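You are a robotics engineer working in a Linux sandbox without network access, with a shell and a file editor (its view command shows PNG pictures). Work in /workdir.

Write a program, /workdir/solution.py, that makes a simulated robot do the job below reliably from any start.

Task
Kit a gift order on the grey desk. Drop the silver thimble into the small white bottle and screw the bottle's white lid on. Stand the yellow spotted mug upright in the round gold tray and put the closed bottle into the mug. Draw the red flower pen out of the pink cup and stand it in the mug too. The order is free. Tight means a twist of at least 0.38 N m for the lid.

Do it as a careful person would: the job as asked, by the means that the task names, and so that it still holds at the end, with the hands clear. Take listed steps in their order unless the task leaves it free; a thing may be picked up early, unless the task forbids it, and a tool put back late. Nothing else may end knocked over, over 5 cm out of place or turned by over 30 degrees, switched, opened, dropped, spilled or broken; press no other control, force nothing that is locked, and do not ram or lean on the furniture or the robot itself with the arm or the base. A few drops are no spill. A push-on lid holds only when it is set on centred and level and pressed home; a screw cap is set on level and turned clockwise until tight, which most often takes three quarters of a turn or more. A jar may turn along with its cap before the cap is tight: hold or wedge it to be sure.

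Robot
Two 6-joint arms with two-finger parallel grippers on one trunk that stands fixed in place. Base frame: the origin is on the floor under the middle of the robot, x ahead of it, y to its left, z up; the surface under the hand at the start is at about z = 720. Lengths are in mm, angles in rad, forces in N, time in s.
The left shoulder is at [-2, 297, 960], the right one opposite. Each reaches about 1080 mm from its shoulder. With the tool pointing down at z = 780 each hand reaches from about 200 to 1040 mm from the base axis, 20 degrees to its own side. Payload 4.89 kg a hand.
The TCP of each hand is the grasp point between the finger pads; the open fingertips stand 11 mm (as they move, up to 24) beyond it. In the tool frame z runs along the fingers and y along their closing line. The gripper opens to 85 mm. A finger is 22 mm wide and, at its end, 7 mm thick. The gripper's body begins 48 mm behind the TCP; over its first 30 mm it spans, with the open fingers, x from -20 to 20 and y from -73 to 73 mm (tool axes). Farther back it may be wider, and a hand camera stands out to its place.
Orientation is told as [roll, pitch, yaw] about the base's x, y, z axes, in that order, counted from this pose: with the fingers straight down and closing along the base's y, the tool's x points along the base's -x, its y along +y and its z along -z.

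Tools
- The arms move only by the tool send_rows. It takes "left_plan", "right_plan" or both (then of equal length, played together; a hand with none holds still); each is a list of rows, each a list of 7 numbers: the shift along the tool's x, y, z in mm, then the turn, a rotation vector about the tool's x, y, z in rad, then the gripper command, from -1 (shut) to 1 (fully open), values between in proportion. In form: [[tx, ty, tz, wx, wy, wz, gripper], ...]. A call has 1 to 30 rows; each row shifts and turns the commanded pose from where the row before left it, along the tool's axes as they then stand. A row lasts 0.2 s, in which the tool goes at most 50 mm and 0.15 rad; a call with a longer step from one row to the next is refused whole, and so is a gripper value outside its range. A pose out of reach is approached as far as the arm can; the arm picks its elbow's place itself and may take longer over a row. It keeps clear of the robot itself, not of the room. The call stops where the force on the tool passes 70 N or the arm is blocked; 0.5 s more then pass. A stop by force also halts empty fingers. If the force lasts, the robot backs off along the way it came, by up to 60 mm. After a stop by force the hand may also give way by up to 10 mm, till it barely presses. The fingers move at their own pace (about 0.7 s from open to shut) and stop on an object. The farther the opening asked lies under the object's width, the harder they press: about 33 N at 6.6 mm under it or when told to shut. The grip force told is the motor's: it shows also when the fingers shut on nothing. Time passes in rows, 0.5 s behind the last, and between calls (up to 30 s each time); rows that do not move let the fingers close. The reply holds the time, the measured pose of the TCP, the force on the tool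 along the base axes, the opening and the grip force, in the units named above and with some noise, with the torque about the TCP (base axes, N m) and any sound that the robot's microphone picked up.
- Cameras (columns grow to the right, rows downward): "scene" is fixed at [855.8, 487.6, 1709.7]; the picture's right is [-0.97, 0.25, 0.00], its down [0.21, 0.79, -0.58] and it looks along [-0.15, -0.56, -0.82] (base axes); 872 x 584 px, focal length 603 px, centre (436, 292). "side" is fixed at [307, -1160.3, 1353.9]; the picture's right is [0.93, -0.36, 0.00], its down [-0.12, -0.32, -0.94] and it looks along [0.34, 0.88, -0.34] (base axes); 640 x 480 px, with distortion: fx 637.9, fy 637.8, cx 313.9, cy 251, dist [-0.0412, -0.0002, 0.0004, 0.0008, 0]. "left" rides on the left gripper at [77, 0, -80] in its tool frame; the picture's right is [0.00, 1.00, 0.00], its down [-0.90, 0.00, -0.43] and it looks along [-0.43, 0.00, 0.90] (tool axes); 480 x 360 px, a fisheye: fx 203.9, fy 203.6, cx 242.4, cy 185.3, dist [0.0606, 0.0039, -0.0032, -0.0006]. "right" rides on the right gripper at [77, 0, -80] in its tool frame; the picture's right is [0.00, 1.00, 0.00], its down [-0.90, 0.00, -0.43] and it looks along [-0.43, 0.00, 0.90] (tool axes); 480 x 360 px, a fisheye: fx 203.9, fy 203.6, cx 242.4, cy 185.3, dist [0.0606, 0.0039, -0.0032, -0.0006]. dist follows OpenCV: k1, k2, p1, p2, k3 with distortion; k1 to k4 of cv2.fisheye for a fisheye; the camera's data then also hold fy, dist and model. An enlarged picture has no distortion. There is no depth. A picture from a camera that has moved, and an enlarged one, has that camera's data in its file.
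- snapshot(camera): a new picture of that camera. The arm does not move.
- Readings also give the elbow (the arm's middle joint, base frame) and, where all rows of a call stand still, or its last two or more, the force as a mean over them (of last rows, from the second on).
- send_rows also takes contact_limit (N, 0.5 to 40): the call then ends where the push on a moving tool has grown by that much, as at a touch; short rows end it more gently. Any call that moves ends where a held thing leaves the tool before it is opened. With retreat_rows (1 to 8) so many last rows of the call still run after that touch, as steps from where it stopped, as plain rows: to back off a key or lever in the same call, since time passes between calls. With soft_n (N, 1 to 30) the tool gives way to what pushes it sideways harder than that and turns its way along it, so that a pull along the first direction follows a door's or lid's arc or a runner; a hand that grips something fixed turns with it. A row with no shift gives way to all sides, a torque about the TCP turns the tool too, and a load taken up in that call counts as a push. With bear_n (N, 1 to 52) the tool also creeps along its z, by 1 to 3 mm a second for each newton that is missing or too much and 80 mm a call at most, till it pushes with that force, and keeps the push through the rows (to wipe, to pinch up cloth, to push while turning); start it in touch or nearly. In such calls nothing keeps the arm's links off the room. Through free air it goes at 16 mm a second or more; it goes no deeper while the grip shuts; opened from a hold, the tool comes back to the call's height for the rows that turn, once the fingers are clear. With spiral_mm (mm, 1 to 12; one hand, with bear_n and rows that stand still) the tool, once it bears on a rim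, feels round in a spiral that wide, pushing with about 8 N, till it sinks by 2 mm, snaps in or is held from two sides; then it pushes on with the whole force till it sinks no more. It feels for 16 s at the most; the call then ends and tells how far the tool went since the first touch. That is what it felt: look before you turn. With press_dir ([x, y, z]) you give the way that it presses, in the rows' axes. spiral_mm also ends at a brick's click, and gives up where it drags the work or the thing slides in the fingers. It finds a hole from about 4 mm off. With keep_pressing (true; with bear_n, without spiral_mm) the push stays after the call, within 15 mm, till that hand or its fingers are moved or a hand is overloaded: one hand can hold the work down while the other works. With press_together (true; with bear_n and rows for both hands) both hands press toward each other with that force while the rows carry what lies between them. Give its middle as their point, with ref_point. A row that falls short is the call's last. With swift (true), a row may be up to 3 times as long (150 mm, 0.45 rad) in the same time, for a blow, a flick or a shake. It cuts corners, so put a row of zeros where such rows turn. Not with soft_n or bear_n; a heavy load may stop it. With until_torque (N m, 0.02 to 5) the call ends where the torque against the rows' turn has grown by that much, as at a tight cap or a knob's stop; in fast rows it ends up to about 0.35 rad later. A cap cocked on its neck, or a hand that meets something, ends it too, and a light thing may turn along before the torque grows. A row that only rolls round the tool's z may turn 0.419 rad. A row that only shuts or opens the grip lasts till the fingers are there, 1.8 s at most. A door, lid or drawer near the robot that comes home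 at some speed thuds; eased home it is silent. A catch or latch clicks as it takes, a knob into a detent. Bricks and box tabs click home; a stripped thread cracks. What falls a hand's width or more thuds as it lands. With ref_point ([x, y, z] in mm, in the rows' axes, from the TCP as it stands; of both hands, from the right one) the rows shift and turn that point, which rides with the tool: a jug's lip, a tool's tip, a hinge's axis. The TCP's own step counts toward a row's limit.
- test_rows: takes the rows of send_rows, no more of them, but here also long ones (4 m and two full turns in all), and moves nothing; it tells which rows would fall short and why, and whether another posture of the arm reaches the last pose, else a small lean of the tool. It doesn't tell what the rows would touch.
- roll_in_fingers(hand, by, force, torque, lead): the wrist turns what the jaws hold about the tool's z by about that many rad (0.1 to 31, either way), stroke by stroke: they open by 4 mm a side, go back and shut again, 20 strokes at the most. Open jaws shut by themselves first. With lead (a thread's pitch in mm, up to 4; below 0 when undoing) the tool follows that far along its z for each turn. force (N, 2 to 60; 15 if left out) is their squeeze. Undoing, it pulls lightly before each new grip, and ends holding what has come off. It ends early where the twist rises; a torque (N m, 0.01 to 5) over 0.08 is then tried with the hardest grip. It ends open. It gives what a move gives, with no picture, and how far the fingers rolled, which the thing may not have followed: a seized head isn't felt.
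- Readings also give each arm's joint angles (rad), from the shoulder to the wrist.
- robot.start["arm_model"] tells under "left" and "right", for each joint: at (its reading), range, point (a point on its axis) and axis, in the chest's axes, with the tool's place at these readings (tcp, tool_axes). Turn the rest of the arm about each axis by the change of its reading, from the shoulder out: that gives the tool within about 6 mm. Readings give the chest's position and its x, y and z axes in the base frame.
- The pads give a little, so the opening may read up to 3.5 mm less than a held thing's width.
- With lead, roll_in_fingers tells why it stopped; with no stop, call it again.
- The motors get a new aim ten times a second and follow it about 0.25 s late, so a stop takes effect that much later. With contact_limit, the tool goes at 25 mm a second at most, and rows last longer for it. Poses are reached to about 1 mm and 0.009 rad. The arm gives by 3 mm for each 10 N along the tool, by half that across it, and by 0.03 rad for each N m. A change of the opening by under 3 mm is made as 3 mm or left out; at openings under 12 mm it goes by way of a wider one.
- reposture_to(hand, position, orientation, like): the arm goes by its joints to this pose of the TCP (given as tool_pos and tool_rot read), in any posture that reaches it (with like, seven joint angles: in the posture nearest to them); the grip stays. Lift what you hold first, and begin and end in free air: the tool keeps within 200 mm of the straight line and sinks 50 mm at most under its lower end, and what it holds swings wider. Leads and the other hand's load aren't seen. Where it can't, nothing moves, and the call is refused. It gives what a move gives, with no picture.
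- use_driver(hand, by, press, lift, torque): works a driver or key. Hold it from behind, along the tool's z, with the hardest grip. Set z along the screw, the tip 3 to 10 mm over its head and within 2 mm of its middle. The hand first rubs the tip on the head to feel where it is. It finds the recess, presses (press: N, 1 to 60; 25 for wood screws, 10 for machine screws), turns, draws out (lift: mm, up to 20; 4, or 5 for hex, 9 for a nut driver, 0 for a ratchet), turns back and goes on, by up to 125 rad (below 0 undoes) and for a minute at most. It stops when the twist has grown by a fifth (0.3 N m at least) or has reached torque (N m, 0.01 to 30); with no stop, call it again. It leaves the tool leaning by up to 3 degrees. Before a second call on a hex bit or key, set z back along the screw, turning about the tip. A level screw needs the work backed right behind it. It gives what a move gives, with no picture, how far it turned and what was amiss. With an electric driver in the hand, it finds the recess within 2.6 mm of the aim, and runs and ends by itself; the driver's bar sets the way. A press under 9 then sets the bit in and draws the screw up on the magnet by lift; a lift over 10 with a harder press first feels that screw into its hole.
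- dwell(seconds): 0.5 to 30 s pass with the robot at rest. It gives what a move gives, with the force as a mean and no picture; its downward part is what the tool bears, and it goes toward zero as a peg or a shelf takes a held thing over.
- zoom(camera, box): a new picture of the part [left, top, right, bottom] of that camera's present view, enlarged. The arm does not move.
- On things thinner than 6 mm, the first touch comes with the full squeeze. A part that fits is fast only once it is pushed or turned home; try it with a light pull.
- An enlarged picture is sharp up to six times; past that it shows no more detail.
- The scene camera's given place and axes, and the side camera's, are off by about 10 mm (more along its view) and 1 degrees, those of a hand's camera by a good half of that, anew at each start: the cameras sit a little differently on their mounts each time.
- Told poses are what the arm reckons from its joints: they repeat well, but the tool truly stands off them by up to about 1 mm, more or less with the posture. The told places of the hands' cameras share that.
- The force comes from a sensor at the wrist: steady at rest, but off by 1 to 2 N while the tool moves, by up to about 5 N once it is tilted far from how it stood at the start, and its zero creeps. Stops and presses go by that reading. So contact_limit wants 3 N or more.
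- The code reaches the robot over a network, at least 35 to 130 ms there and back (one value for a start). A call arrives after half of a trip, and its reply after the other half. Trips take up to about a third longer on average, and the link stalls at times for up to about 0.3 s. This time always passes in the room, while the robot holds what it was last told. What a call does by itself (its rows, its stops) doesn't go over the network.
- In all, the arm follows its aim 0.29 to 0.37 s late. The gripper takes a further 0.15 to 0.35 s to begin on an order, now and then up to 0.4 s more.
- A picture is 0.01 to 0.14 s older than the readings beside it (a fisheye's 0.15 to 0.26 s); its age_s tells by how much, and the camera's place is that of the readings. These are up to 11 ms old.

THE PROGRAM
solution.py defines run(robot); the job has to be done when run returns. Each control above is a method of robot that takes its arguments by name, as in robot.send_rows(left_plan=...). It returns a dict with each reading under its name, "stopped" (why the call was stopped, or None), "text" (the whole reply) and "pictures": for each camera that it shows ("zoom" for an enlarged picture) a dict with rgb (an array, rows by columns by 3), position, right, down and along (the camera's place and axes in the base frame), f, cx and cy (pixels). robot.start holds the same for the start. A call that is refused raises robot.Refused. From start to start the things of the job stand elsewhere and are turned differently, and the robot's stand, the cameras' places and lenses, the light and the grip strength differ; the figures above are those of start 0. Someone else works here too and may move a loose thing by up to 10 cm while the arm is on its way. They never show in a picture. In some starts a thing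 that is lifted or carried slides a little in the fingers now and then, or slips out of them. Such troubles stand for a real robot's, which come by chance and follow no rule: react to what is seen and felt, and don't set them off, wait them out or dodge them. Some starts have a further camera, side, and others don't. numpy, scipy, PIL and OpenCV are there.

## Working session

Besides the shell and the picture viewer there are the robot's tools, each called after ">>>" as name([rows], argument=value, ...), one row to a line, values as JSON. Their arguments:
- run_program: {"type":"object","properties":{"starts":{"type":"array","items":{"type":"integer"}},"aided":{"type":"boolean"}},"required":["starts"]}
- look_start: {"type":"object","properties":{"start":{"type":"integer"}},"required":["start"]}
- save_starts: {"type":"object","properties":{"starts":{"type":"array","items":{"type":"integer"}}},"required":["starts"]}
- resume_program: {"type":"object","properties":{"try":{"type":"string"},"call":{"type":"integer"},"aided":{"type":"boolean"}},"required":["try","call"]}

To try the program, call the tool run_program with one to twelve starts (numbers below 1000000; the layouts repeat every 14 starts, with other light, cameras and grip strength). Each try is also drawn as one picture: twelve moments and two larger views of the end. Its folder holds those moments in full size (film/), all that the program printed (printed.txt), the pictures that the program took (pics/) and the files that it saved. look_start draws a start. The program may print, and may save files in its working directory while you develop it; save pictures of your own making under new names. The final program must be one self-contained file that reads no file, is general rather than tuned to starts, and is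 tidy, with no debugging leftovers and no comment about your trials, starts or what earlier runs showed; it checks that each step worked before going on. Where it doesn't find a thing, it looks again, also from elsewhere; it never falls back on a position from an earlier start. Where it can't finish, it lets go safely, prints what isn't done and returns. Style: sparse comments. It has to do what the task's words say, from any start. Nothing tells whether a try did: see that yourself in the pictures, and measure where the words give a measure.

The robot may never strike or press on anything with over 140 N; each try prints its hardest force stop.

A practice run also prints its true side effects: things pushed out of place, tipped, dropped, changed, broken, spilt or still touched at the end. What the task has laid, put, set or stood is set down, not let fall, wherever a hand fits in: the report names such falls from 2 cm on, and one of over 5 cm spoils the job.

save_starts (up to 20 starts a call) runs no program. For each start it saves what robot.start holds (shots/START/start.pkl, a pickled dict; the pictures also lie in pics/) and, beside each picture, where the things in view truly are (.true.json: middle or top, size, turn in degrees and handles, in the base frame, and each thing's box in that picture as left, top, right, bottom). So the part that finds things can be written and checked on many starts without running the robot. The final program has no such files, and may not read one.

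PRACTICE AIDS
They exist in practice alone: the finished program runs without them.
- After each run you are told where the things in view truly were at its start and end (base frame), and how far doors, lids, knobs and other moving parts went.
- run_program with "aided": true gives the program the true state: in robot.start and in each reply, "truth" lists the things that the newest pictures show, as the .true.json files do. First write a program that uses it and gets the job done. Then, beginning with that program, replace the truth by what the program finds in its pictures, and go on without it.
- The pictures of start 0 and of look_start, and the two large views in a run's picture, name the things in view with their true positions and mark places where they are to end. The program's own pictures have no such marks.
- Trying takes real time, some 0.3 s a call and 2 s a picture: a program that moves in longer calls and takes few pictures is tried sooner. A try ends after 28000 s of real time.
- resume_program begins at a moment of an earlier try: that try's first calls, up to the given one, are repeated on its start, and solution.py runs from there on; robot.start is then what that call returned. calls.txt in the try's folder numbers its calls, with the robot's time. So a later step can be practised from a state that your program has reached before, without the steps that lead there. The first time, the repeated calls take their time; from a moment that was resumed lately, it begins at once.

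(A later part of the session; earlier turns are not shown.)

```bash
cd /workdir/dev && cat p2.py && cat build.py && cat spy.py && cat ed.py && cat dg.py && cat pv.py
```

```text
# ---------------------------------------------------------------- moving

class Load(NamedTuple):
    name: str
    foot: np.ndarray  # in the tool's frame
    width: float


class Hand:
    def __init__(self, robot, side, readings):
        self.robot, self.side, self.readings = robot, side, readings
        self.base = np.array(robot.start["arm_model"][side]["point"][0]) + readings["chest position"]
        self.command = float(np.clip(self.width / 42.5 - 1, -1, 1))
        self.load = None
        self.fix, self.calibrated = np.zeros(6), False
        self.lens = robot.start["pictures"][side]
        axes = axes_of(self.pose)
        self.mount = {key: np.array(self.lens[key]) @ axes for key in ("right", "down", "along")}
        self.mount_point = (self.lens["position"] - self.pose[:3]) @ axes

    def reading(self, name):
        return np.array(self.readings[f"{self.side}_{name}"], float)

    @property
    def pose(self):
        return pose_of(self.reading("tool_pos"), Rotation.from_euler("xyz", self.reading("tool_rot")).as_matrix() @ TOOL_DOWN)

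    @property
    def width(self):
        return float(self.reading("grip_width"))

    @property
    def twist(self):
        return self.reading("ft_torque")[2]

    def held_foot(self, pose):
        return pose[..., :3] + axes_of(pose) @ self.load.foot

    def bringing(self, foot, pose):
        """The pose, turned like the given one, that has the held thing's foot at a point."""
        return shifted(pose, foot - self.held_foot(pose))

    def play(self, rows, **limits):
        """Send rows; gives whether one of the limits ended them."""
        plan = [[*map(float, row), self.command] for row in rows]
        reply = self.robot.send_rows(**{f"{self.side}_plan": plan}, **limits)
        self.readings.update(reply)
        why = reply["stopped"] or ""
        if why: note("stop", self.side, why[:90], self.pose, self.width)  # DEV
        if self.load and ("left the tool" in why or self.width < 0.6 * self.load.width):
            name, place, self.load = self.load.name, self.held_foot(self.pose), None
            raise Lost(f"the {name} slipped out of the {self.side} hand", name, place)
        if why and "asked" not in why and "spiral_mm" not in limits:
            raise Halt(f"the {self.side} hand {why}")
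        return bool(why)

    def move(self, goal, pace=40, turn=0.14, **limits):
        """Go straight to a pose and settle there; gives whether one of the limits ended the move."""
        for _ in range(3):
            path = between(self.pose, goal, pace, turn)
            axes = axes_of(path)
            rows = [np.r_[(path[i + 1] - path[i])[:3] @ axes[i], Rotation.from_matrix(axes[i].T @ axes[i + 1]).as_rotvec()]
                    for i in range(len(path) - 1)] + [np.zeros(6)] * 2
            for first in range(0, len(rows), 30):
                if self.play(rows[first:first + 30], **limits):
                    return True
            if norm((goal - self.pose)[:3]) < 0.7 and norm((goal - self.pose)[3:]) < 0.012:
                break
        if norm((goal - self.pose)[:3]) > 4:
            raise Halt(f"the {self.side} hand does not reach {goal[:3].round()}")
        return False

    def feel(self, goal, limit=5):
        return self.move(goal, pace=4, contact_limit=limit)

    def rise(self, by, **limits):
        return self.move(shifted(self.pose, by * UP), pace=20, **limits)

    def grip(self, opening):
        self.load, self.command = None, opening / 42.5 - 1
        self.play([np.zeros(6)])

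    def take(self, name, foot, width):
        """Shut the fingers on a thing of about that width."""
        opening = self.width
        self.grip(0)
        note("take", name, self.width, self.reading("gripper_force"))  # DEV
        if abs(self.width - width) > 4:
            self.grip(min(opening, 85))
            raise Trouble(f"the {self.side} hand missed the {name}")
        self.load = Load(name, (foot - self.pose[:3]) @ axes_of(self.pose), self.width)

    def station(self, point, distance, heading=0.0, lean=0.0):
        """The pose from which the camera sees a point at that distance, looking along the fingers."""
        pose = pose_at(point, heading, lean)
        return self.in_reach(shifted(pose, -axes_of(pose) @ (self.mount_point + distance * UP)))

    def in_reach(self, pose):
        while norm(self.wrist_joints(pose)[0] - self.base) > 795:
            pose = shifted(pose, 5 * unit(self.base - pose[:3]) * FLAT)
        return pose

    def snapshot(self):
        return View(self.robot.snapshot(camera=self.side)["pictures"][self.side], self.fix)

    def look(self, point, radius):
        """An enlarged picture of what lies within a radius of a point."""
        axes = axes_of(self.pose)
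        told = {key: axes @ axis for key, axis in self.mount.items()}
        camera = Camera({**self.lens, **told, "position": self.pose[:3] + axes @ self.mount_point}, self.fix)
        middle = np.array(camera.pixels(point))
        half = max(25, self.lens["f"] * np.arctan(radius / norm(point - camera.eye)))
        size = self.lens["rgb"].shape[1::-1]
        low, high = np.clip(middle - half, 0, size), np.clip(middle + half, 0, size)
        if min(high - low) < 20:
            return self.snapshot()
        reply = self.robot.zoom(camera=self.side, box=[int(edge) for edge in (*low, *high)])
        return View(reply["pictures"]["zoom"], self.fix)

    def wrist_joints(self, poses):
        """The middles of the inner wrist joint and of the forearm's end."""
        along = axes_of(poses)[..., 2]
        wrist = poses[..., :3] - 242 * along
        sideways = unit(np.cross(UP, wrist - self.base))
        wrist -= 100 * unit(np.cross(along, sideways))
        return wrist, wrist + 127 * np.sign(self.base[1]) * sideways

    def gaps(self, poses, opening, points):
        """For each pose, the least gap between points and the hand, its wrist and its load."""
        half = opening / 2
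        boxes = np.array([[(-11, half, 5), (11, half + 9, 24)],  # fingertips; y counts to either side
                          [(-11, half, -20), (11, half + 14, 5)],
                          [(-19, 0, -50), (19, half + 31, -22)],
                          [(-20, 0, -100), (20, 73, -48)],
                          [(-54, 0, -290), (50, 50, -85)],
                          [(40, 0, -116), (98, 13, -84)]])
        axes = axes_of(poses)
        local = (points - poses[:, None, :3]) @ axes
        local[..., 1] = abs(local[..., 1])
        gaps = []
        for low, high in boxes:
            out = np.maximum(low - local, local - high)
            gaps.append(norm(np.maximum(out, 0)) + np.minimum(out.max(-1), 0))
        gaps += [norm(points - joint[:, None]) - 65 for joint in self.wrist_joints(poses)]
        if self.load:
            offset = points - self.held_foot(poses)[:, None]
            radius = SHAPES[self.load.name].radius if self.load.name in SHAPES else PEN_RADIUS
            gaps.append(np.maximum(norm(offset[..., :2]) - radius, -2 * offset[..., 2]))
        return np.min(gaps, (0, 2))

import os,sys,re,pickle,zlib,base64
src=''.join(open(f'/workdir/dev/{f}').read() for f in('p1.py','p2.py','p3.py'))
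A=sys.argv[1:]
if A==['final']: src=''.join(l for l in src.splitlines(True) if '# DEV' not in l)
else:
    src+=open('/workdir/dev/spy.py').read()+'\nRESUME = None\nTEST = %s\n'%os.environ.get('TEST','{}')
    if A:
        st=pickle.load(open(f'/workdir/runs/{A[0]}/st_{A[1]}.pkl','rb'))
        for h in st[1][1]: h[4]['rgb']=h[4]['rgb']*0
        print('resume at call',st[0])
        src+='import zlib, base64\nRESUME = pickle.loads(zlib.decompress(base64.b64decode(%r)))\n'%base64.b64encode(zlib.compress(pickle.dumps((A[1],st))))
compile(src,'solution.py','exec');open('/workdir/solution.py','w').write(src)


import pickle, os
np.set_printoptions(precision=1, suppress=True, linewidth=250, floatmode="fixed")
S = dict(calls=0, truth={}, log=open("log.txt", "w"), pics=[], time=0)
NAMES = {"bottle": "calcium bottle", "closed bottle": "calcium bottle", "served mug": "mug", "tray": "coin dish", "cup": "pen cup", "pen": "flower pen"}
def fmt(x):
    if isinstance(x, np.ndarray) and x.ndim == 0: x = float(x)
    if isinstance(x, np.ndarray):
        return "[" + " ".join(("%.1f" if i < 3 and (len(x) == 6 or abs(x).max() > 1.01) else "%.2f") % v for i, v in enumerate(x)) + "]"
    if isinstance(x, (list, tuple)): return "(" + " ".join(fmt(v) for v in x) + ")"
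    if isinstance(x, (float, np.floating)): return "%.2f" % x
    return str(x)
def note(*a):
    print(S["calls"], "t%.0f" % S["time"], *[fmt(x) for x in a], file=S["log"], flush=True)
_print = print
def print(*a, **k):
    if "file" not in k: note("!!", *a)
    _print(*a, **k)
def check(name, foot):
    t = S["truth"].get(NAMES.get(name, name))
    if t:
        c = np.array(t["centre"], float)
        if name in ("mug", "cup", "served mug"): c = c - 16 * level(np.radians(t["yaw"]))
        note("   err", name, (foot - c)[:3 if name == "pen" else 2], "tilt", t.get("tilt"), "z", t.get("foot_top_z"))
def peek(job, hand):
    name = hand.load.name; foot = hand.held_foot(hand.pose); shape = SHAPES[name]
    view = hand.look(foot + shape.height * 0.7 * UP, shape.radius + 20)
    a = view.fit(shape, foot); b = view.fit(shape, foot, True)
    note("peek", name, (a[0] - foot) @ axes_of(hand.pose), a[1], (b[0] - foot) @ axes_of(hand.pose), b[1]); check(name, foot)
def scene(job):
    job.right.robot.snapshot(camera="scene")
    note("scene", [(n, t["centre"], t.get("tilt")) for n, t in S["truth"].items() if n in ("thimble", "calcium bottle", "lid", "mug", "flower pen")])
class spy:
    def __init__(s, r):
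        S["rng"] = np.random.default_rng(int(abs(np.sum(r.start["pictures"].get("scene", {}).get("position", 1))) * 1000) + TEST.get("seed", 0))
        if TEST.get("drop"): TEST["drop"] = list(S["rng"].permutation(TEST["drop"])[:TEST.get("drops", 1)])
        s.r = r; s.start = r.start; s.Refused = r.Refused
        if RESUME:
            S["calls"], (d, H) = RESUME[1]
            s.start = {**r.start, "pictures": {"left": H[0][4], "right": H[1][4]}, "chest position": r.start.get("chest position", [0, 0, 960]),
                       "arm_model": {k: {"point": [[0, 0, 0]]} for k in ("left", "right")}}
    def __getattr__(s, name):
        def call(**k):
            r = getattr(s.r, name)(**k); S["calls"] += 1; S["time"] = r.get("time", S["time"])
            T = r.get("truth")
            if T and r.get("pictures"):
                for t in (T["things"] if isinstance(T, dict) else T):
                    o = S["truth"].get(t["name"])
                    if o and t["name"] != "memo pad" and norm(np.array(o["centre"]) - t["centre"]) > 6: note("   moved", t["name"], o["centre"], t["centre"], t.get("tilt"))
                    S["truth"][t["name"]] = t
            for c, p in (r.get("pictures") or {}).items(): S["pics"].append((S["calls"], c, p, dict(S["truth"])))
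            return r
        return call
def state(job):
    d = {k: tuple(v) if isinstance(v, Pen) else v for k, v in job.__dict__.items() if k not in ("left", "right")}
    return d, [(h.fix, h.calibrated, h.command, tuple(h.load) if h.load else None, h.lens, h.mount, h.mount_point, h.base) for h in (job.left, job.right)]
def save(job, step):
    pickle.dump((S["calls"], state(job)), open("st_%s.pkl" % step.__name__, "wb"))
def resume(job, steps):
    if not RESUME: return steps
    d, H = RESUME[1][1]
    job.__dict__.update(d)
    job.pen = Pen(*job.pen) if job.pen and len(job.pen) == 3 else None
    for h, v in zip((job.left, job.right), H):
        h.fix, h.calibrated, h.command, load, h.lens, h.mount, h.mount_point, h.base = v
        h.load = Load(*load) if load else None
    if TEST.get("exec"):
        try: exec(TEST["exec"], {**globals(), "job": job})
        except (Trouble, Halt) as e: print("TEST", e); scene(job); return finish(job) or []
        if TEST.get("end"): return []
    return steps[[s.__name__ for s, _ in steps].index(RESUME[0]):]
def finish(job):
    pickle.dump((S["pics"], state(job)), open("pics.pkl", "wb")); note("END")
_move = Hand.move
def move(self, goal, *a, **k):
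    if self.load and self.load.name in TEST.get("drop", ()) and norm((goal - self.pose)[:2]) > 60 and self.held_foot(goal)[2] > 800:
        TEST["drop"].remove(self.load.name)
        _move(self, self.pose + (goal - self.pose) * S["rng"].uniform(*TEST.get("at", (0.15, 0.9))), *a, **k)
        note("TEST DROP", self.load.name, self.held_foot(self.pose))
        load = self.load; self.load = None; self.command = (self.width + 12) / 42.5 - 1
        self.play([np.r_[(-1) ** i * 6, 0, 0, 0, (-1) ** i * 0.1, 0] for i in range(4)])
        self.play([np.zeros(6)] * 2); self.command = -1; self.load = load; self.play([np.zeros(6)])
    return _move(self, goal, *a, **k)
Hand.move = move
def sub(f,a,b,n=1):
    s=open(f).read(); assert s.count(a)>=1,(f,a); assert n!=1 or s.count(a)==1,(f,a,s.count(a)); open(f,'w').write(s.replace(a,b))
def between(f,a,b,new):
    s=open(f).read(); i=s.index(a); j=s.index(b,i) if b else len(s); open(f,'w').write(s[:i]+new+s[j:])
import sys,re,glob,numpy as np
num=lambda s:[float(x) for x in re.findall(r'-?\d+\.?\d*',s)]
pat=sys.argv[2] if len(sys.argv)>2 else None
for d in sorted(glob.glob(f'/workdir/runs/{sys.argv[1]}*'),key=lambda d:num(d)[-2:]):
    print('==',d.split('/')[-1]);L=open(d+'/log.txt').read().splitlines();step=''
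    for l in L:
        if 'STEP' in l: step=l.split()[-1]
        body=l.split(' ',2)[2].strip();show=False
        if pat: show=re.search(pat,l)
        elif 'kitted' in l or 'LOST lid' in l: show=False
        elif re.search('!!|LOST|SLID|TEST|spiral|retrieve|lying|hollow|flower \d',l): show=True
        elif body.startswith('err'):
            e=num(body[body.index('['):body.index(']')]);show=(6 if 'pen' in body else 2.5)<np.linalg.norm(e)<30 and step!='survey'
        elif body.startswith('sight'):
            m=re.search(r'\(\(\[(.*?)\] ([\d.]+)',body);show=(not m) or (np.linalg.norm(num(m[1]))>6 and step!='survey') or float(m[2])<0.6
            show=show and not ('right lid' in body and not m)
        elif body.startswith('peek'):
            v=num(body);show=np.linalg.norm(v[4:7])>2.5 or v[7]<0.55
        elif body.startswith('stop'): show=not re.search('asked|as much as|sank',body)
        elif body.startswith('down'): show=min(abs(num(body)[2]),abs(num(body)[2]-3.5))>2.5
        if show: print(' ',step[:9],re.sub(r'\.00\b','',l)[:int(sys.argv[3]) if len(sys.argv)>3 else 170])
import sys,pickle
from lm import tile
def pics(run): return pickle.load(open(f'/workdir/runs/{run}/pics.pkl','rb'))
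if __name__=='__main__':
    P,_=pics(sys.argv[1]);a,b,cols,h=map(int,sys.argv[2:6])
    P=[p for p in P if a<=p[0]<=b and (p[1]!='scene' or len(sys.argv)>6)]
    tile([p[2]['rgb'] for p in P],'/tmp/a.jpg',cols,h,[p[0] for p in P])
```

```bash
cd /workdir/dev && sed -n 1,420p p3.py
```

```text
# ---------------------------------------------------------------- the job

class Pen(NamedTuple):
    vessel: str
    tip: np.ndarray  # from the vessel's foot
    axis: np.ndarray


class Grasp(NamedTuple):
    height: float  # of the TCP over the thing's foot
    opening: float
    width: float


GRASPS = {
    "thimble": Grasp(30, 42, 16.5),
    "lid": Grasp(26, 58, 37.2),
    "bottle": Grasp(56, 60, 39),
    "closed bottle": Grasp(86, 58, 37.4),
    "mug": Grasp(108, 26, 6),
}
PARK = {"left": pose_at([420, 330, 1060]), "right": pose_at([470, -390, 1060])}
# Camera stations to search from: x, y, heading, lean.
STATIONS = {
    "right": ((620, -170, 0, 0), (830, -310, 0, 0.3), (730, -70, 0, 0), (570, -230, 0.5, 0), (800, -420, -0.4, 0.3)),
    "left": ((880, 70, -0.3, 0.45), (780, -40, -0.5, 0.3), (880, 200, 0, 0.45), (640, -100, -0.5, 0)),
}
# Preferred places on the extension: along it from its free end, and across it from its near edge.
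BOTTLE_SPOT, LID_SPOT, MUG_SPOT, TIPPING_SPOT = (135, 70), (190, 205), (110, 198), (90, 110)
PEN_GRASP, PEN_DEPTH, PEN_LEAN = 127.5, 14, np.radians(75)
TIGHT, TIGHT_ENOUGH = 0.47, 0.41  # the twist aimed at, and the least that will do if the fingers slip
SEAT = 62.5  # the height of the lid's rim over the bottle's foot when it is set on
TRIES = 5


def pen_pinch(point, axis, approach, lean):
    """The pose that pinches the pen's shaft at a point, coming from one side and leaning toward its tip."""
    across = unit(np.cross(axis, approach))
    along = np.sin(lean) * np.cross(across, axis) - np.cos(lean) * axis
    return pose_of(point - PEN_DEPTH * along, np.c_[np.cross(across, along), across, along])


class Job:
    def __init__(self, robot):
        readings = dict(robot.start)
        self.left, self.right = Hand(robot, "left", readings), Hand(robot, "right", readings)
        self.feet = {}
        self.handle = self.pen = self.corner = self.heading = None
        self.turned = 0.0  # how far the lid is screwed on
        self.roomy_side = None  # of the mug, once the bottle stands in it

    # ------------------------------------------------------------ what is where

    def on_desk(self, u, v):
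        return self.corner + u * level(self.heading) + v * level(self.heading + np.pi / 2)

    def desk_place(self, points):
        return np.moveaxis((points - self.corner) @ level([self.heading, self.heading + np.pi / 2]).T, -1, 0)

    def on_extension(self, points):
        u, v = self.desk_place(points)
        return (0 < u) & (u < 500) & (0 < v) & (v < DESK_WIDTH + 150 * (u < 340))

    def vacant(self, points, name):
        """Whether a thing could be at these points of the extension, where no other is known to be."""
        clear = [norm((points - foot)[..., :2]) > SHAPES[other].radius + 8 for other, foot in self.feet.items()
                 if other != name]
        return np.all([self.on_extension(points), *clear], 0)

    def obstacles(self, skip=()):
        parts = [np.zeros((1, 3))]
        for name, foot in self.feet.items():
            if name not in skip:
                shape = SHAPES[name]
                radius = shape.radius + 15 * (name == "memo pad")
                parts += [foot + radius * around(24) + z * UP for z in np.arange(shape.height, 5, -25)]
        if self.handle is not None and "handle" not in skip:
            arc = ((50, 102), (62, 97), (74, 78), (74, 50), (58, 25))
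            parts.append([self.feet["mug"] + radius * level(self.handle) + z * UP for radius, z in arc])
        if self.pen and self.pen.vessel in self.feet and "pen" not in skip:
            tip, axis = self.feet[self.pen.vessel] + self.pen.tip, self.pen.axis
            for along, radius in ((115, 4), (128, 4), (141, 4), (158, 13), (175, 14), (194, 10)):
                parts.append(tip + along * axis + radius * around(6))
        return np.concatenate(parts)

    def sight(self, hand, name, near, reach=25, least=0.55):
        """Look closely for a thing that stands near a point; gives its foot or None."""
        shape = SHAPES[name]
        view = hand.look(near + shape.height / 2 * UP, np.hypot(shape.radius, shape.height / 3) + reach + 5)
        fits = view.candidates(shape, near, reach, free_height=not hand.calibrated)
        note("sight", hand.side, name, near, [(f - near, round(s, 2)) for f, s in fits[:2]])  # DEV
        if not fits or fits[0][1] < least:
            return None
        foot = at_height(fits[0][0], near[2])
        check(name, foot)  # DEV
        if name == "mug" and (handle := view.handle(foot)) is not None:
            self.handle = handle
            note("handle", np.degrees(handle))  # DEV
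        return foot

    def lookouts(self, hand, names):
        """Poses to search from, each with the point to search around. A load stays low and level."""
        known = [at_height(self.feet[name], DESK_Z) for name in names if name in self.feet]
        if hand.load:
            shifts = ((0, 0, 0), (-60, -100, 20), (-60, 100, 20), (-140, 0, 40))
            return [(shifted(hand.pose, shift), middle) for middle in known for shift in shifts]
        stations = [(*middle[:2], 0, 0.3) for middle in known] + list(STATIONS[hand.side])
        return [(hand.station(np.array([x, y, DESK_Z]), 340, heading, lean), np.array([x, y, DESK_Z]))
                for x, y, heading, lean in stations]

    def search(self, hand, *names):
        """Look for things from one station after another."""
        missing = list(names)
        for pose, middle in self.lookouts(hand, names):
            self.travel(hand, pose)
            view = hand.look(middle, 250)
            for name in list(missing):
                shape = SHAPES[name]
                fits = view.candidates(shape, at_height(middle, shape.base), 250, not hand.calibrated)
                note("search", name, [(f, round(s, 2)) for f, s in fits[:3]])  # DEV
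                if self.corner is not None and shape.radius < 25:
                    fits = [fit for fit in fits if self.vacant(fit[0], name)]
                for foot in [at_height(foot, shape.base) for foot, seen in fits[:3] if seen > 0.45]:
                    foot = self.sight(hand, name, foot, 12, 0.6 if hand.load else 0.7)
                    if foot is not None:
                        self.feet[name] = foot
                        missing.remove(name)
                        break
            if not missing:
                return
        raise Lost(f"did not find the {missing[0]}", missing[0], self.feet.get(missing[0], middle))

    def confirm(self, hand, name, tolerance=6):
        """Measure a thing anew; gives whether it still is where it was."""
        known = self.feet[name]
        foot = self.sight(hand, name, known)
        if foot is None:
            note("LOST", name)  # DEV
            self.search(hand, name)
            return False
        self.feet[name] = foot
        return norm(foot - known) < tolerance

    def calibrate(self, hand):
        """Find how a hand's camera truly sits, from several views of the lid."""
        shape, sightings = SHAPES["lid"], []
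        hand.fix, hand.calibrated = np.zeros(6), False
        if "lid" not in self.feet:
            self.search(hand, "lid")
        foot, facing = self.feet["lid"], heading_of(self.feet["lid"] - hand.base)
        for ahead, aside, z, turn in ((0, 70, 990, 0), (-110, 0, 900, 0), (0, 0, 900, -1.5), (0, 0, 900, 1.5),
                                      (20, -70, 900, 0)):
            heading = facing + turn
            place = foot + ahead * level(heading) + aside * level(heading + np.pi / 2)
            self.travel(hand, hand.in_reach(pose_at(at_height(place, z), heading)))
            view = hand.look(foot + 10 * UP, 42)
            fits = view.candidates(shape, foot, 25, free_height=True)
            note("cal", [(f - foot, round(s, 2)) for f, s in fits[:1]])  # DEV
            if fits and fits[0][1] > 0.7:
                sightings.append((view, fits[0][0] + shape.height * UP))
        if len(sightings) >= 4:
            fix, top, misfit = solve_camera(sightings, DESK_Z + shape.height)
            note("fix", hand.side, fix[:3], np.degrees(fix[3:]), misfit); check("lid", top - shape.height * UP)  # DEV
            if misfit < 5:
                hand.fix, hand.calibrated, self.feet["lid"] = fix, True, at_height(top, DESK_Z)
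                return
        del self.feet["lid"]
        raise Trouble(f"the {hand.side} camera's views of the lid do not agree")

    def find_desk(self):
        """Find the edges of the desk's extension; gives the view that shows them."""
        for x, y, heading, lean in STATIONS["right"]:
            self.travel(self.right, self.right.station(np.array([x, y, DESK_Z]), 340, heading, lean))
            view = self.right.snapshot()
            corner, heading, score = view.desk(np.array([470, -120, DESK_Z]))
            note("desk", corner, np.degrees(heading), score)  # DEV
            if score > 0.4:
                self.corner, self.heading = corner, heading
                return view
        raise Trouble("did not find the desk's edges")

    def find_pad(self, view):
        spots = np.array([self.on_desk(u, v) for u in range(40, 480, 6) for v in range(30, 230, 6)])
        spots = spots[norm(spots - self.feet["mug"]) > 85]
        scores = view.match(SHAPES["memo pad"], spots, 12)
        note("pad", spots[scores.argmax()], scores.max())  # DEV
        if scores.max() > 0.6:
            self.feet["memo pad"] = spots[scores > scores.max() - 0.05].mean(0)

    def find_pen(self, views, vessel):
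        """Find the pen where it stands in the cup or the mug."""
        foot = self.feet[vessel]

        def line(low, high, radius):
            low, high = level(np.squeeze(low) / 28), level(np.squeeze(high) / 30)
            return foot + 28 * low + 5 * UP, foot + radius * high + 110 * UP

        ranges = range(0, 176, 6), range(0, 188, 3), (29, 33)
        tip, axis, score = fit_pen(views, line, ranges, np.linspace(50, 145, 20))
        note("pen", vessel, tip - foot, axis, score); check("pen", tip + 92 * axis)  # DEV
        if score < 0.25:
            raise Lost(f"did not find the pen in the {vessel}", "pen", foot)
        self.pen = Pen(vessel, tip - foot, axis)

    def view_vessel(self, vessel):
        """Views of the cup or the mug from above and from the side, once it stays put."""
        for _ in range(4):
            top, views = self.feet[vessel] + 100 * UP, []
            for heading, lean in ((-2.3, 0), (-1.2, 0.7)):
                self.travel(self.right, self.right.station(top, 235, heading, lean))
                views.append(self.right.look(top, 100))
            if self.confirm(self.right, vessel):
                return views
        raise Trouble(f"the {vessel} does not stay put")

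    def overlook(self, place, height, radius):
        """A view from straight above a place, with the fingers out of the way."""
        self.right.grip(85)
        self.travel(self.right, self.right.station(place, height, heading_of(place - self.right.base)))
        return self.right.look(place, radius)

    def thimble_is_in(self):
        hand = self.right
        for _ in range(3):
            mouth = self.feet["bottle"] + SHAPES["bottle"].height * UP
            self.travel(hand, hand.station(mouth, 170, heading_of(mouth - hand.base) + 1.5))
            if self.confirm(hand, "bottle"):
                break
        return hand.look(mouth, 30).filled(self.feet["bottle"])

    def gauge(self, hand, least=4.5):
        """Measure how the held thing sits in the fingers; gives whether it has slid by that much at least."""
        name, foot, axes = hand.load.name, hand.held_foot(hand.pose), axes_of(hand.pose)
        if name in ("thimble", "mug"):
            return False
        shape = SHAPES[name]
        view = hand.look(foot + 0.7 * shape.height * UP, shape.radius + 25)
        fits = view.candidates(shape, foot, 12, free_height=True, plane=axes.T[::2])
        note("gauge", name, [((f - foot) @ axes, s) for f, s in fits[:2]]); check(name, foot)  # DEV
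        fits = [(seen - 0.008 * norm(place - foot), place) for place, seen in fits if norm(place - foot) < 18]
        score, place = max(fits, key=lambda fit: fit[0], default=(0, foot))
        if score < 0.5 or norm(place - foot) < least:
            return False
        hand.load = hand.load._replace(foot=(place - hand.pose[:3]) @ axes * [1, 0, 1])
        note("SLID", name, (place - foot) @ axes, score); check(name, hand.held_foot(hand.pose))  # DEV
        return True

    def gauge_pen(self):
        """Measure with the left camera how the pen hangs from the right hand; gives its axis."""
        hand = self.right
        axes, tip = axes_of(hand.pose), hand.held_foot(hand.pose)
        pinch = hand.pose[:3] + PEN_DEPTH * axes[:, 2]
        ahead = unit(np.cross(axes[:, 1], UP))
        view = self.left.look((tip + pinch) / 2, 110)
        tip, axis, score = fit_pen([view], lambda low, high: (tip + low * ahead, pinch + high * ahead),
                                   (range(-90, 91, 3), range(-12, 13, 3)), np.linspace(15, 110, 14))
        tip = view.pen_tip(tip, axis, score)
        note("gauge pen", tip - hand.held_foot(hand.pose), axis, score); check("pen", tip + 95.5 * axis)  # DEV
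        if score < 0.3:
            raise Trouble("did not see the pen in the right hand")
        hand.load = hand.load._replace(foot=(tip - hand.pose[:3]) @ axes)
        return axis

    # ------------------------------------------------------------ getting about

    def travel(self, hand, goal, skip=(), pace=40):
        """Go to a pose by the lowest and shortest way that keeps clear of things."""
        start = hand.pose
        if hand.load:
            skip = (*skip, hand.load.name, *("handle", "pen") * (hand.load.name == "mug"))
        points, middle, ways = self.obstacles(skip), (start + goal) / 2, []
        side = level(heading_of(goal - start) + np.pi / 2)
        for lift in (0, 25, 60, 120, 200):
            z = (max if hand.load else min)(start[2], goal[2]) + lift
            for detour in (0, 40, -40, 80, -80) if hand.load else (0,):
                corners = [at_height(pose, max(pose[2], z)) for pose in (start, shifted(middle, detour * side), goal)]
                poses = np.concatenate([between(a, b, 15, 0.15) for a, b in zip(corners, corners[1:])])
                crowding = np.maximum(0, 14 - hand.gaps(poses, hand.width, points))
                ways.append(((crowding ** 2).sum() + lift + abs(detour) / 4, corners if detour else corners[::2]))
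            if min(cost for cost, _ in ways) < lift + 25:
                break
        for pose in (*min(ways, key=lambda way: way[0])[1], goal):
            if abs(pose - hand.pose) @ [1, 1, 1, 100, 100, 100] > 2 or pose is goal:
                hand.move(pose, pace)

    def park(self, hand):
        self.travel(hand, PARK[hand.side])

    def roomiest(self, hand, poses, opening, skip):
        """Of these poses, in order of preference, the first with room around the hand."""
        gaps = hand.gaps(np.array(poses), opening, self.obstacles(skip))
        note("room", gaps)  # DEV
        if gaps.max() < 0:
            raise Trouble(f"no room for the {hand.side} hand at the {skip[0]}")
        return poses[np.argmax(np.minimum(gaps, 14) - 0.3 * np.arange(len(poses)))]

    def free_spot(self, spot, room, skip):
        """The place on the extension nearest to a preferred one that has room around it."""
        spots = np.array([self.on_desk(u, v) for u in range(60, 300, 5) for v in range(55, 206, 5)])
        gaps = norm((spots[:, None] - self.obstacles(skip))[..., :2]).min(1)
        return spots[np.argmin(norm(spots - self.on_desk(*spot)) + 10 * np.maximum(0, room - gaps))]

    def rim_grasps(self, hand):
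        """Ways to pinch the mug's wall: upright from the near side, or with the left hand leaning for reach."""
        foot, grasps = self.feet["mug"], []
        for turn in (0, 0.25, -0.25, 0.5, -0.5):
            if hand is self.right:
                grasps.append((np.pi / 2 + turn, 0, 1))
            else:
                grasps += [(heading_of(self.feet["tray"] - hand.base) + turn, 0.5, way) for way in (1, -1)]
        poses = []
        for heading, lean, way in grasps:
            outward = way * level(heading + np.pi / 2)
            taper = Rotation.from_rotvec(0.043 * np.cross(UP, outward)).as_matrix()
            place = foot + 38.5 * outward - 12 * lean * level(heading) + (GRASPS["mug"].height + 4 * lean) * UP
            poses.append(pose_of(place, taper @ axes_of(pose_at(place, heading, lean))))
        return poses

    def pick(self, hand, name, heading=0.0):
        """Take a standing thing from above, looking again just before."""
        if hand.load:
            return
        grasp = GRASPS[name]
        hand.grip(grasp.opening)

        def plan():
            place = self.feet[name] + grasp.height * UP
            poses = self.rim_grasps(hand) if name == "mug" else [
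                pose_at(place, heading + turn) for turn in (0, 0.4, -0.4, 0.8, -0.8, 1.2, -1.2, 1.55)]
            return self.roomiest(hand, poses, grasp.opening, (name,))

        for _ in range(5):
            pose = plan()
            self.travel(hand, at_height(pose, self.feet[name][2] + SHAPES[name].height + 65))
            if self.confirm(hand, name) and norm((plan() - pose)[3:]) < 0.1:
                break
        else:
            raise Trouble(f"the {name} does not stay put")
        pose = plan()
        hand.move(at_height(pose, self.feet[name][2] + SHAPES[name].height + 36))
        if hand.feel(pose, 6):
            raise Trouble(f"the {hand.side} hand met something on its way down to the {name}")
        hand.take(name, self.feet[name], grasp.width)

    def set_down(self, hand, z):
        """Lower the held thing until it stands at about that height, and note where that is."""
        name, foot = hand.load.name, hand.held_foot(hand.pose)
        touched = hand.feel(hand.bringing(at_height(foot, z - 18), hand.pose), 4)
        foot = hand.held_foot(hand.pose)
        note("down", name, touched, foot - z * UP)  # DEV
        if not touched or foot[2] > z + 20:
            raise Trouble(f"the {name} did not come to stand where it should")
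        self.feet[name] = at_height(foot, z)

    def shift(self, hand, name, place):
        """Carry a thing low over the desk to another place, set it down and let go."""
        self.pick(hand, name)
        self.travel(hand, hand.bringing(place + 18 * UP, hand.pose), pace=20)
        self.set_down(hand, place[2])
        hand.grip(GRASPS[name].opening)
        hand.move(at_height(hand.pose, place[2] + SHAPES[name].height + 65), pace=15)
        if not self.confirm(hand, name, 15):
            raise Trouble(f"the {name} is not where it was set down")

    def bring_over(self, hand, target, pose, offset=0):
        """Bring the held thing over a target, which is looked at again, and down to just above it."""
        def over(height):
            return hand.bringing(self.feet[target] + offset + (SHAPES[target].height + height) * UP, pose)

        for _ in range(4):
            self.travel(hand, over({"bottle": 62, "mug": 20, "tray": 12}[target]), pace=25)
            if self.confirm(hand, target):
                self.gauge(hand, 2.5)
                hand.move(over(12), pace=20)
                if self.gauge(hand):
                    hand.move(over(12))
                return
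        raise Trouble(f"the {target} does not stay put")

    def check_target(self, hand, target):
        """A last look before letting go."""
        if self.sight(hand, target, self.feet[target], 6, 0.35) is None:
            raise Trouble(f"the {target} is no longer under the {hand.load.name}")

    # ------------------------------------------------------------ the steps

    def survey(self):
        for hand in (self.right, self.left):
            if not hand.calibrated:
                self.park(self.left if hand is self.right else self.right)
                self.calibrate(hand)
        self.search(self.left, "tray")
        self.park(self.left)
        view = self.find_desk()
        self.search(self.right, "thimble", "bottle", "mug", "cup")
        self.find_pad(view)

    def drop_thimble(self):
        hand = self.right
        if "thimble" not in self.feet:
            return
        self.pick(hand, "thimble")
        self.bring_over(hand, "bottle", hand.pose)
        mouth, over = self.feet["bottle"] + SHAPES["bottle"].height * UP, hand.pose
        # The thimble may have slid along the fingers' faces, so feel for the mouth that way.
        for offset in (0, -5, 5, -10, 10):
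            pose = shifted(over, offset * level(over[5]))
            hand.move(pose)
            hand.feel(at_height(pose, mouth[2] + 25.5), 3.5)
            if hand.pose[2] < mouth[2] + 27:
                break
            note("SLID? thimble on rim", hand.pose[2] - mouth[2])  # DEV
            hand.move(pose)
        else:
            raise Trouble("the thimble does not go into the bottle's mouth")
        self.check_target(hand, "bottle")
        hand.grip(30)
        hand.rise(60)
        if not self.thimble_is_in():
```

```bash
cd /workdir/dev && sed -n '421,$p' p3.py
```

```text
            raise Lost("the thimble is not in the bottle", "thimble", mouth)
        del self.feet["thimble"]

    def hold_bottle(self):
        left, right = self.left, self.right
        if left.load:
            return
        if right.load:
            self.shift(right, right.load.name, self.free_spot(TIPPING_SPOT, 90, (right.load.name,)))
        self.confirm(right, "lid")
        # The lid has to lie where the right hand can take it while the left one holds the bottle.
        u, v = self.desk_place(self.feet["lid"])
        if u < 100 or np.hypot(u - BOTTLE_SPOT[0], v - BOTTLE_SPOT[1]) < 135:
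            self.shift(right, "lid", self.free_spot(LID_SPOT, 70, ("lid",)))
        spot = self.free_spot(BOTTLE_SPOT, 110, ("bottle",))
        if norm(self.feet["bottle"] - spot) > 20:
            self.shift(right, "bottle", spot)
        left.grip(66)
        for _ in range(4):
            foot = self.feet["bottle"]
            self.travel(right, pose_at(at_height(foot, 990), self.heading))
            poses = [pose_at(foot - 8 * level(heading) + 32 * UP, heading, np.radians(55))
                     for heading in self.heading + np.array([0, 0.25, -0.25, 0.5, -0.5])]
            pose = self.roomiest(left, poses, 66, ("bottle",))
            self.travel(left, backed(pose, 130))
            left.move(backed(pose, 65))
            if self.confirm(right, "bottle"):
                break
            left.move(backed(pose, 130))
        else:
            raise Trouble("the bottle does not stay put")
        if left.feel(shifted(pose, self.feet["bottle"] - foot), 6):
            raise Trouble("the left hand met something on its way to the bottle")
        left.take("bottle", self.feet["bottle"], 39)
        self.travel(right, right.station(foot + 70 * UP, 200, pose[5]))
        self.confirm(right, "bottle")

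    def release_bottle(self):
        self.left.grip(66)
        self.left.move(backed(self.left.pose, 130), pace=20)
        self.park(self.left)

    def seat_lid(self):
        hand = self.right
        self.drop_thimble()
        self.hold_bottle()
        self.pick(hand, "lid", self.left.pose[5])
        seat = self.feet["bottle"] + SEAT * UP
        pose = pose_at(seat, self.left.pose[5] + 0.6)
        self.travel(hand, hand.bringing(seat + 24 * UP, pose), pace=25)
        if self.gauge(hand, 3):
            hand.move(hand.bringing(seat + 24 * UP, pose))
        touched = hand.feel(hand.bringing(seat - 6 * UP, hand.pose))
        self.gauge(hand)
        note("seat", touched, hand.held_foot(hand.pose) - seat)  # DEV
        if touched and hand.held_foot(hand.pose)[2] > seat[2] + 4:
            hand.play([np.zeros(6)] * 2, bear_n=8, spiral_mm=5)
            note("seat spiral", hand.held_foot(hand.pose) - seat)  # DEV
        if not touched or hand.held_foot(hand.pose)[2] > seat[2] + 4:
            raise Trouble("the lid did not go down over the neck")
        del self.feet["lid"]

    def screw_lid(self):
        hand, best = self.right, 0
        for _ in range(14):
            stopped, rest = self.stroke(1)
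            if stopped and self.turned < np.pi:
                print("The lid binds early, as if cocked: turning it back.")
                while self.turned > -0.5:
                    self.stroke(-1)
                self.turned = 0
            elif stopped:
                twist = self.snug(rest)
                if twist >= TIGHT or min(twist, best) >= TIGHT_ENOUGH:
                    break
                best = max(best, twist)
        else:
            hand.grip(58)
            raise Halt("the lid does not get tight")
        hand.grip(58)
        hand.rise(90)
        self.release_bottle()
        self.feet["closed bottle"] = self.feet.pop("bottle")

    def stroke(self, way):
        """Grip the lid anew and turn it; gives whether the twist ended that, and the twist read at rest."""
        hand = self.right
        start = pose_at(self.feet["bottle"] + 86 * UP, self.left.pose[5] + 0.6 * way)
        hand.grip(47)
        hand.move(start)
        rest = hand.twist
        hand.take("lid", start[:3], GRASPS["lid"].width)
        limits = dict(bear_n=6, until_torque=0.4) if way > 0 else {}
        stopped = hand.play([[0, 0, 0, 0, 0, 0.06 * way]] * 20, **limits)
        note("stroke", way, stopped, hand.pose, hand.reading("ft_torque"), rest)  # DEV
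        self.turned += start[5] - hand.pose[5]
        return stopped, rest

    def snug(self, rest):
        """Turn on in small steps until the lid is tight or the fingers slip; gives the most twist that it held."""
        hand, most = self.right, 0
        for _ in range(20):
            hand.play([[0, 0, 0, 0, 0, 0.012], np.zeros(6), np.zeros(6)])
            most = max(most, hand.twist - rest)
            note("twist", hand.twist - rest, hand.pose[5])  # DEV
            if most >= TIGHT or (most > 0.3 and hand.twist - rest < most - 0.08):
                break
        return most

    def stage_mug(self):
        self.shift(self.right, "mug", self.free_spot(MUG_SPOT, 95, ("mug", "handle")))

    def stand_bottle(self):
        hand, heading = self.right, self.heading + 0.75 * np.pi
        if hand.load or norm((self.feet["closed bottle"] - self.feet["mug"])[:2]) > 25:
            self.pick(hand, "closed bottle", heading)
            pose = pose_at(hand.pose[:3], heading)
            if hand.held_foot(hand.pose)[2] < DESK_Z + 25:
                # It is lifted beside the mug, well away from the desk's edges.
                places = self.feet["mug"] + 88 * level(self.heading + np.array([-0.6, -0.9, -0.2, -1.3, -1.7]))
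                poses = [hand.bringing(place + 18 * UP, pose) for place in places]
                self.travel(hand, self.roomiest(hand, poses, 38, ("closed bottle",)), pace=20)
            self.bring_over(hand, "mug", pose, 3 * level(heading))
            if hand.feel(shifted(hand.pose, -90 * UP), 4):
                raise Trouble("the bottle met something in the mug")
            self.set_down(hand, DESK_Z + 4)
            hand.grip(hand.width + 3.5)
            hand.rise(30, contact_limit=3)
            hand.rise(60)
        self.travel(hand, hand.station(self.feet["mug"] + 110 * UP, 190, heading))
        self.confirm(hand, "mug")
        self.confirm(hand, "closed bottle")
        offset = (self.feet["mug"] - self.feet["closed bottle"]) * FLAT
        if norm(offset) > 25:
            raise Trouble("the bottle is not in the mug")
        self.roomy_side = unit(offset - 3 * level(heading))
        del self.feet["closed bottle"]

    def pen_grasps(self):
        """Ways to pinch the shaft between the cup's rim and the flower that keep the forearm high."""
        tip, axis, poses = self.feet["cup"] + self.pen.tip, self.pen.axis, []
        pinch = tip + axis * min(140, (DESK_Z + PEN_GRASP - tip[2]) / axis[2])
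        for lean, turn in product((PEN_LEAN, PEN_LEAN - 0.3), (-0.95, -1.1, -0.7, -0.4, 0, 0.4, 0.8, 1.2, 1.6, 2.0)):
            pose = pen_pinch(pinch, axis, level(self.heading + turn), lean)
            if axes_of(pose)[2, 2] < -0.42 and self.right.wrist_joints(pose)[0][2] > DESK_Z + 220:
                poses.append(pose)
        return poses

    def draw_pen(self):
        hand = self.right
        hand.grip(24)
        self.pen = None
        views = self.view_vessel("cup")
        self.find_pen(views, "cup")
        pose = self.roomiest(hand, self.pen_grasps(), 24, ("pen", "cup"))
        self.travel(hand, backed(pose, 70))
        view = hand.look(pose[:3], 60)
        if not self.confirm(hand, "cup"):
            raise Trouble("the cup was moved")
        self.find_pen([*views, view], "cup")
        pose = min(self.pen_grasps(), key=lambda other: norm((other - pose)[3:]))
        hand.move(backed(pose, 30), pace=15)
        if hand.feel(pose):
            raise Trouble("the right hand met something on its way to the pen")
        hand.take("pen", self.feet["cup"] + self.pen.tip, 8)
        axis, self.pen = self.pen.axis, None
        hand.move(shifted(hand.pose, 15 * UP + 20 * axis), pace=8)
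        hand.move(shifted(hand.pose, 110 * axis), pace=15)

    def stand_pen(self):
        left, right = self.left, self.right
        if self.pen and self.pen.vessel == "mug":
            return
        if not right.load:
            self.draw_pen()
        heading = self.heading + np.pi / 4
        pose = pose_at(right.pose[:3], heading, PEN_LEAN)
        # The pen goes in beside the bottle, already leaning the way it is to fall against the rim.
        sideways = np.cross(UP, self.roomy_side)
        slant = unit(UP + 0.19 * sideways)
        for _ in range(6):
            gap = self.feet["mug"] + 26 * self.roomy_side - 10 * sideways + 4 * UP
            self.travel(left, left.station(self.feet["mug"] + 150 * UP, 300, heading - 1.25, 0.9))
            self.travel(right, right.bringing(gap + 128 * slant, pose), pace=25)
            error = np.cross(self.gauge_pen(), slant)
            pose = pose_of(pose[:3], Rotation.from_rotvec(error).as_matrix() @ axes_of(pose))
            if self.confirm(left, "mug", 3) and norm(error) < 0.03:
                break
        else:
            raise Trouble("the pen does not line up with the mug")
        right.move(right.bringing(gap + 116 * slant, pose), pace=15)
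        right.feel(right.bringing(gap - 8 * slant, pose), 3.5)
        note("pen down", right.held_foot(right.pose) - gap)  # DEV
        if right.held_foot(right.pose)[2] > gap[2] + 12:
            raise Trouble("the pen met something in the mug")
        self.check_target(left, "mug")
        right.grip(36)
        right.move(shifted(right.pose, -70 * level(heading)), pace=15)
        top = self.feet["mug"] + 130 * UP
        view = left.look(top, 80)
        self.pen = Pen("mug", gap - self.feet["mug"], unit(UP + 0.5 * sideways))
        self.park(left)
        self.travel(right, right.station(top, 235, heading))
        self.confirm(right, "mug")
        self.find_pen([view, right.look(top, 80)], "mug")

    def serve_mug(self):
        hand = self.left
        if not hand.load:
            self.park(self.right)
            self.search(hand, "tray", "mug")
            self.pick(hand, "mug")
        self.bring_over(hand, "tray", hand.pose)
        self.set_down(hand, self.feet["tray"][2] + 5)
        self.check_target(hand, "tray")
        hand.grip(GRASPS["mug"].opening)
        hand.move(backed(hand.pose, 90), pace=15)

    def check_order(self):
        hand = self.left
        self.feet["served mug"] = self.feet["mug"]
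        self.confirm(hand, "served mug")
        self.confirm(hand, "tray")
        self.park(hand)
        if norm((self.feet["served mug"] - self.feet["tray"])[:2]) > 25:
            raise Halt("the mug does not stand in the tray")

    # ------------------------------------------------------------ fallen things

    def retrieve(self, name, place):
        """Look for a lost thing around the place where it was last, and stand it up if it has fallen over."""
        if name == "thimble" and "bottle" in self.feet and self.thimble_is_in():
            self.feet.pop(name, None)
            return
        if self.left.load:
            neck = self.feet["bottle"] + SEAT * UP
            if name == "lid" and not self.overlook(neck, 190, 50).hollow(neck):
                self.feet[name] = neck
                return
            self.release_bottle()
        shape, view = SHAPES[name], self.overlook(place, 330, 200)
        spots = place + square(160, 4) @ np.eye(3)[:2]
        hints = [fit for fit in view.candidates(shape, place, 160) if self.vacant(fit[0], name)][:2]
        hints.append(view.fallen(shape, spots[self.vacant(spots, name)])[:2])
        note("hints", name, hints)  # DEV
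        for near in [*(foot for foot, seen in sorted(hints, key=lambda hint: -hint[1]) if seen > 0.4), place]:
            view = self.overlook(near, 200, 75)
            middle, lying, heading = view.fallen(shape, near + square(26, 2) @ np.eye(3)[:2])
            foot, standing = (view.candidates(shape, near, 26) or [(near, 0)])[0]
            note("retrieve", name, middle, np.degrees(heading), lying, foot, standing); check(name, middle)  # DEV
            if max(lying, standing) > 0.7:
                break
        else:
            raise Lost(f"did not find the {name}", name, place)
        self.feet[name] = foot if standing >= lying else self.stand_up(name, middle, heading)
        if name == "lid":
            self.turn_lid_up()
        elif name == "bottle" and "thimble" not in self.feet and not self.thimble_is_in():
            self.feet["thimble"] = middle
            raise Lost("the thimble fell out of the bottle", "thimble", middle)

    def turn_lid_up(self):
        hand, shape, ahead = self.right, SHAPES["lid"], level(self.heading)
        view = self.overlook(self.feet["lid"], 200, 50)
        self.confirm(hand, "lid")
        if view.hollow(self.feet["lid"]):
            self.shift(hand, "lid", self.free_spot(TIPPING_SPOT, 130, ("lid",)))
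            foot = self.feet["lid"]
            hand.move(pose_at(foot + 45 * UP, self.heading))
            self.tip("lid", foot + shape.radius * ahead, 1)
            self.tip("lid", foot + (shape.radius + shape.height) * ahead, 1)
            self.feet["lid"] = foot + (2 * shape.radius + shape.height) * ahead
            hand.move(backed(hand.pose, 70), pace=15)

    def stand_up(self, name, middle, heading):
        """Take a thing that lies on its side to a free place and tip it onto its foot; gives that foot."""
        hand, shape, grasp = self.right, SHAPES[name], GRASPS[name]
        turn = (heading - self.heading + np.pi / 2) % (2 * np.pi) - np.pi / 2
        way = 1 if turn > np.pi / 2 else -1
        pose = pose_at(middle + (shape.radius + 17) * UP, self.heading + turn - np.pi * (way > 0))
        pose = self.roomiest(hand, [pose], grasp.opening, (name,))
        hand.grip(grasp.opening)
        self.travel(hand, shifted(pose, 60 * UP))
        if hand.feel(pose, 6):
            raise Trouble(f"the right hand met something on its way down to the {name}")
        hand.take(name, middle, grasp.width + 1)
        spot = self.free_spot(TIPPING_SPOT, 130, (name,))
        self.travel(hand, hand.bringing(spot + 12 * UP, pose_at(spot, self.heading)), pace=20)
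        self.set_down(hand, DESK_Z)
        ahead = way * level(self.heading)
        self.tip(name, spot + shape.height / 2 * ahead, way)
        hand.move(backed(hand.pose, 70), pace=15)
        return spot + (shape.height / 2 + shape.radius) * ahead

    def tip(self, name, edge, way):
        """Tip a thing by a quarter turn over its lower edge, along the extension or against it."""
        hand, grasp = self.right, GRASPS[name]
        before, after = (pose_at(edge + 26.5 * (UP - side * level(self.heading)), self.heading, side * np.pi / 4)
                         for side in (way, -way))
        hand.grip(grasp.opening)
        hand.rise(12)
        hand.move(shifted(before, 12 * UP), pace=15)
        hand.feel(before)
        hand.take(name, edge, grasp.width + 1)
        hand.rise(25)
        hand.move(shifted(after, 25 * UP), pace=15)
        hand.feel(shifted(after, -4 * UP), 4)
        note("tipped", hand.pose - after)  # DEV
        hand.grip(grasp.opening)

    def retrieve_pen(self, place):
        """Find the pen in the mug or the cup, or else take it up from the desk."""
        hand, self.pen = self.right, None
        self.park(self.left)
        for vessel in ("mug", "cup"):
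            if norm((place - self.feet[vessel])[:2]) < 130:
                with suppress(Lost):
                    return self.find_pen(self.view_vessel(vessel), vessel)
        middle = place
        for height, reach, least in ((380, 204, 0.1), (240, 24, 0.3)):
            tip, axis, score = fit_lying_pen(self.overlook(middle, height, reach + 110), middle, reach)
            middle = at_height(tip + 85 * axis, DESK_Z)
            note("lying pen", tip, axis, score); check("pen", tip + 95 * axis)  # DEV
            if score < least or not self.on_extension(tip + 130 * axis):
                raise Lost("did not find the pen within reach on the desk", "pen", place)
        pose = pen_pinch(at_height(tip + 130 * axis, DESK_Z + 13), axis, -UP, PEN_LEAN)
        facing = heading_of(pose[:3] - hand.base)
        pose[5] = facing + np.clip((pose[5] - facing + np.pi) % (2 * np.pi) - np.pi, -2.9, 2.9)
        pose = self.roomiest(hand, [pose], 30, ("pen",))
        hand.grip(30)
        self.travel(hand, shifted(pose, 50 * UP))
        if hand.feel(pose):
            hand.rise(1.5)
        hand.take("pen", tip, 8)
        hand.rise(260)

    # ------------------------------------------------------------ trying

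    def recover(self, trouble):
        """Draw the empty hands back from the things, and fetch back a thing that was lost."""
        for hand in (self.right, self.left):
            if hand.pose[2] < 900 and not hand.load:
                hand.move(backed(hand.pose, 50), pace=15)
        if not isinstance(trouble, Lost) or self.right.load or self.corner is None:
            return
        if trouble.name == "pen":
            self.retrieve_pen(trouble.place)
        elif trouble.name == "mug":
            self.feet["mug"] = trouble.place
        elif trouble.name in GRASPS:
            self.retrieve(trouble.name, trouble.place)

    def attempt(self, step):
        trouble = None
        for _ in range(TRIES):
            try:
                note("STEP", step.__name__)  # DEV
                if trouble:
                    self.recover(trouble)
                return step()
            except Trouble as new:
                print(f"Trouble: {new}.")
                scene(self)  # DEV
                trouble = new
        raise Halt(str(trouble))

    def let_go(self):
        """Put down what the hands still hold and draw them clear."""
        for hand in (self.right, self.left):
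            with suppress(Trouble, Halt, hand.robot.Refused):
                if hand.load and hand.held_foot(hand.pose)[2] > DESK_Z + 8:
                    spot = self.free_spot(TIPPING_SPOT, 90, (hand.load.name,))
                    pose = pose_at(spot, self.heading, PEN_LEAN - np.pi / 2) if hand.load.name == "pen" else hand.pose
                    self.travel(hand, hand.bringing(spot + 125 * UP, pose), pace=20)
                    hand.feel(shifted(hand.pose, -140 * UP), 4)
                hand.grip(min(hand.width + 20, 85))
                if hand.pose[2] < 950:
                    hand.move(backed(hand.pose, 90), pace=15)


def run(robot):
    robot = spy(robot)  # DEV
    job = Job(robot)
    steps = [(job.survey, "find the things"),
             (job.drop_thimble, "drop the thimble into the bottle"),
             (job.seat_lid, "set the lid on the bottle"),
             (job.screw_lid, "screw the lid tight"),
             (job.stage_mug, "bring the mug within reach of both hands"),
             (job.stand_bottle, "put the bottle into the mug"),
             (job.stand_pen, "stand the pen in the mug"),
             (job.serve_mug, "stand the mug in the tray"),
             (job.check_order, "check the finished order")]
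    steps = resume(job, steps)  # DEV
    for done, (step, _) in enumerate(steps):
        try:
            save(job, step)  # DEV
            job.attempt(step)
        except (Halt, robot.Refused) as reason:
            job.let_go()
            print(f"Stopped: {reason}. Not done: {'; '.join(text for _, text in steps[done:])}.")
            finish(job)  # DEV
            return
    print("The gift order is kitted.")
    finish(job)  # DEV
```

```bash
cd /workdir/dev && TEST='{"drop":["closed bottle","pen"],"drops":2,"at":(0.4,0.8)}' python3 build.py && ls /workdir/runs | tail -3
```

```text
023_start23
023_start24
023_start25
```

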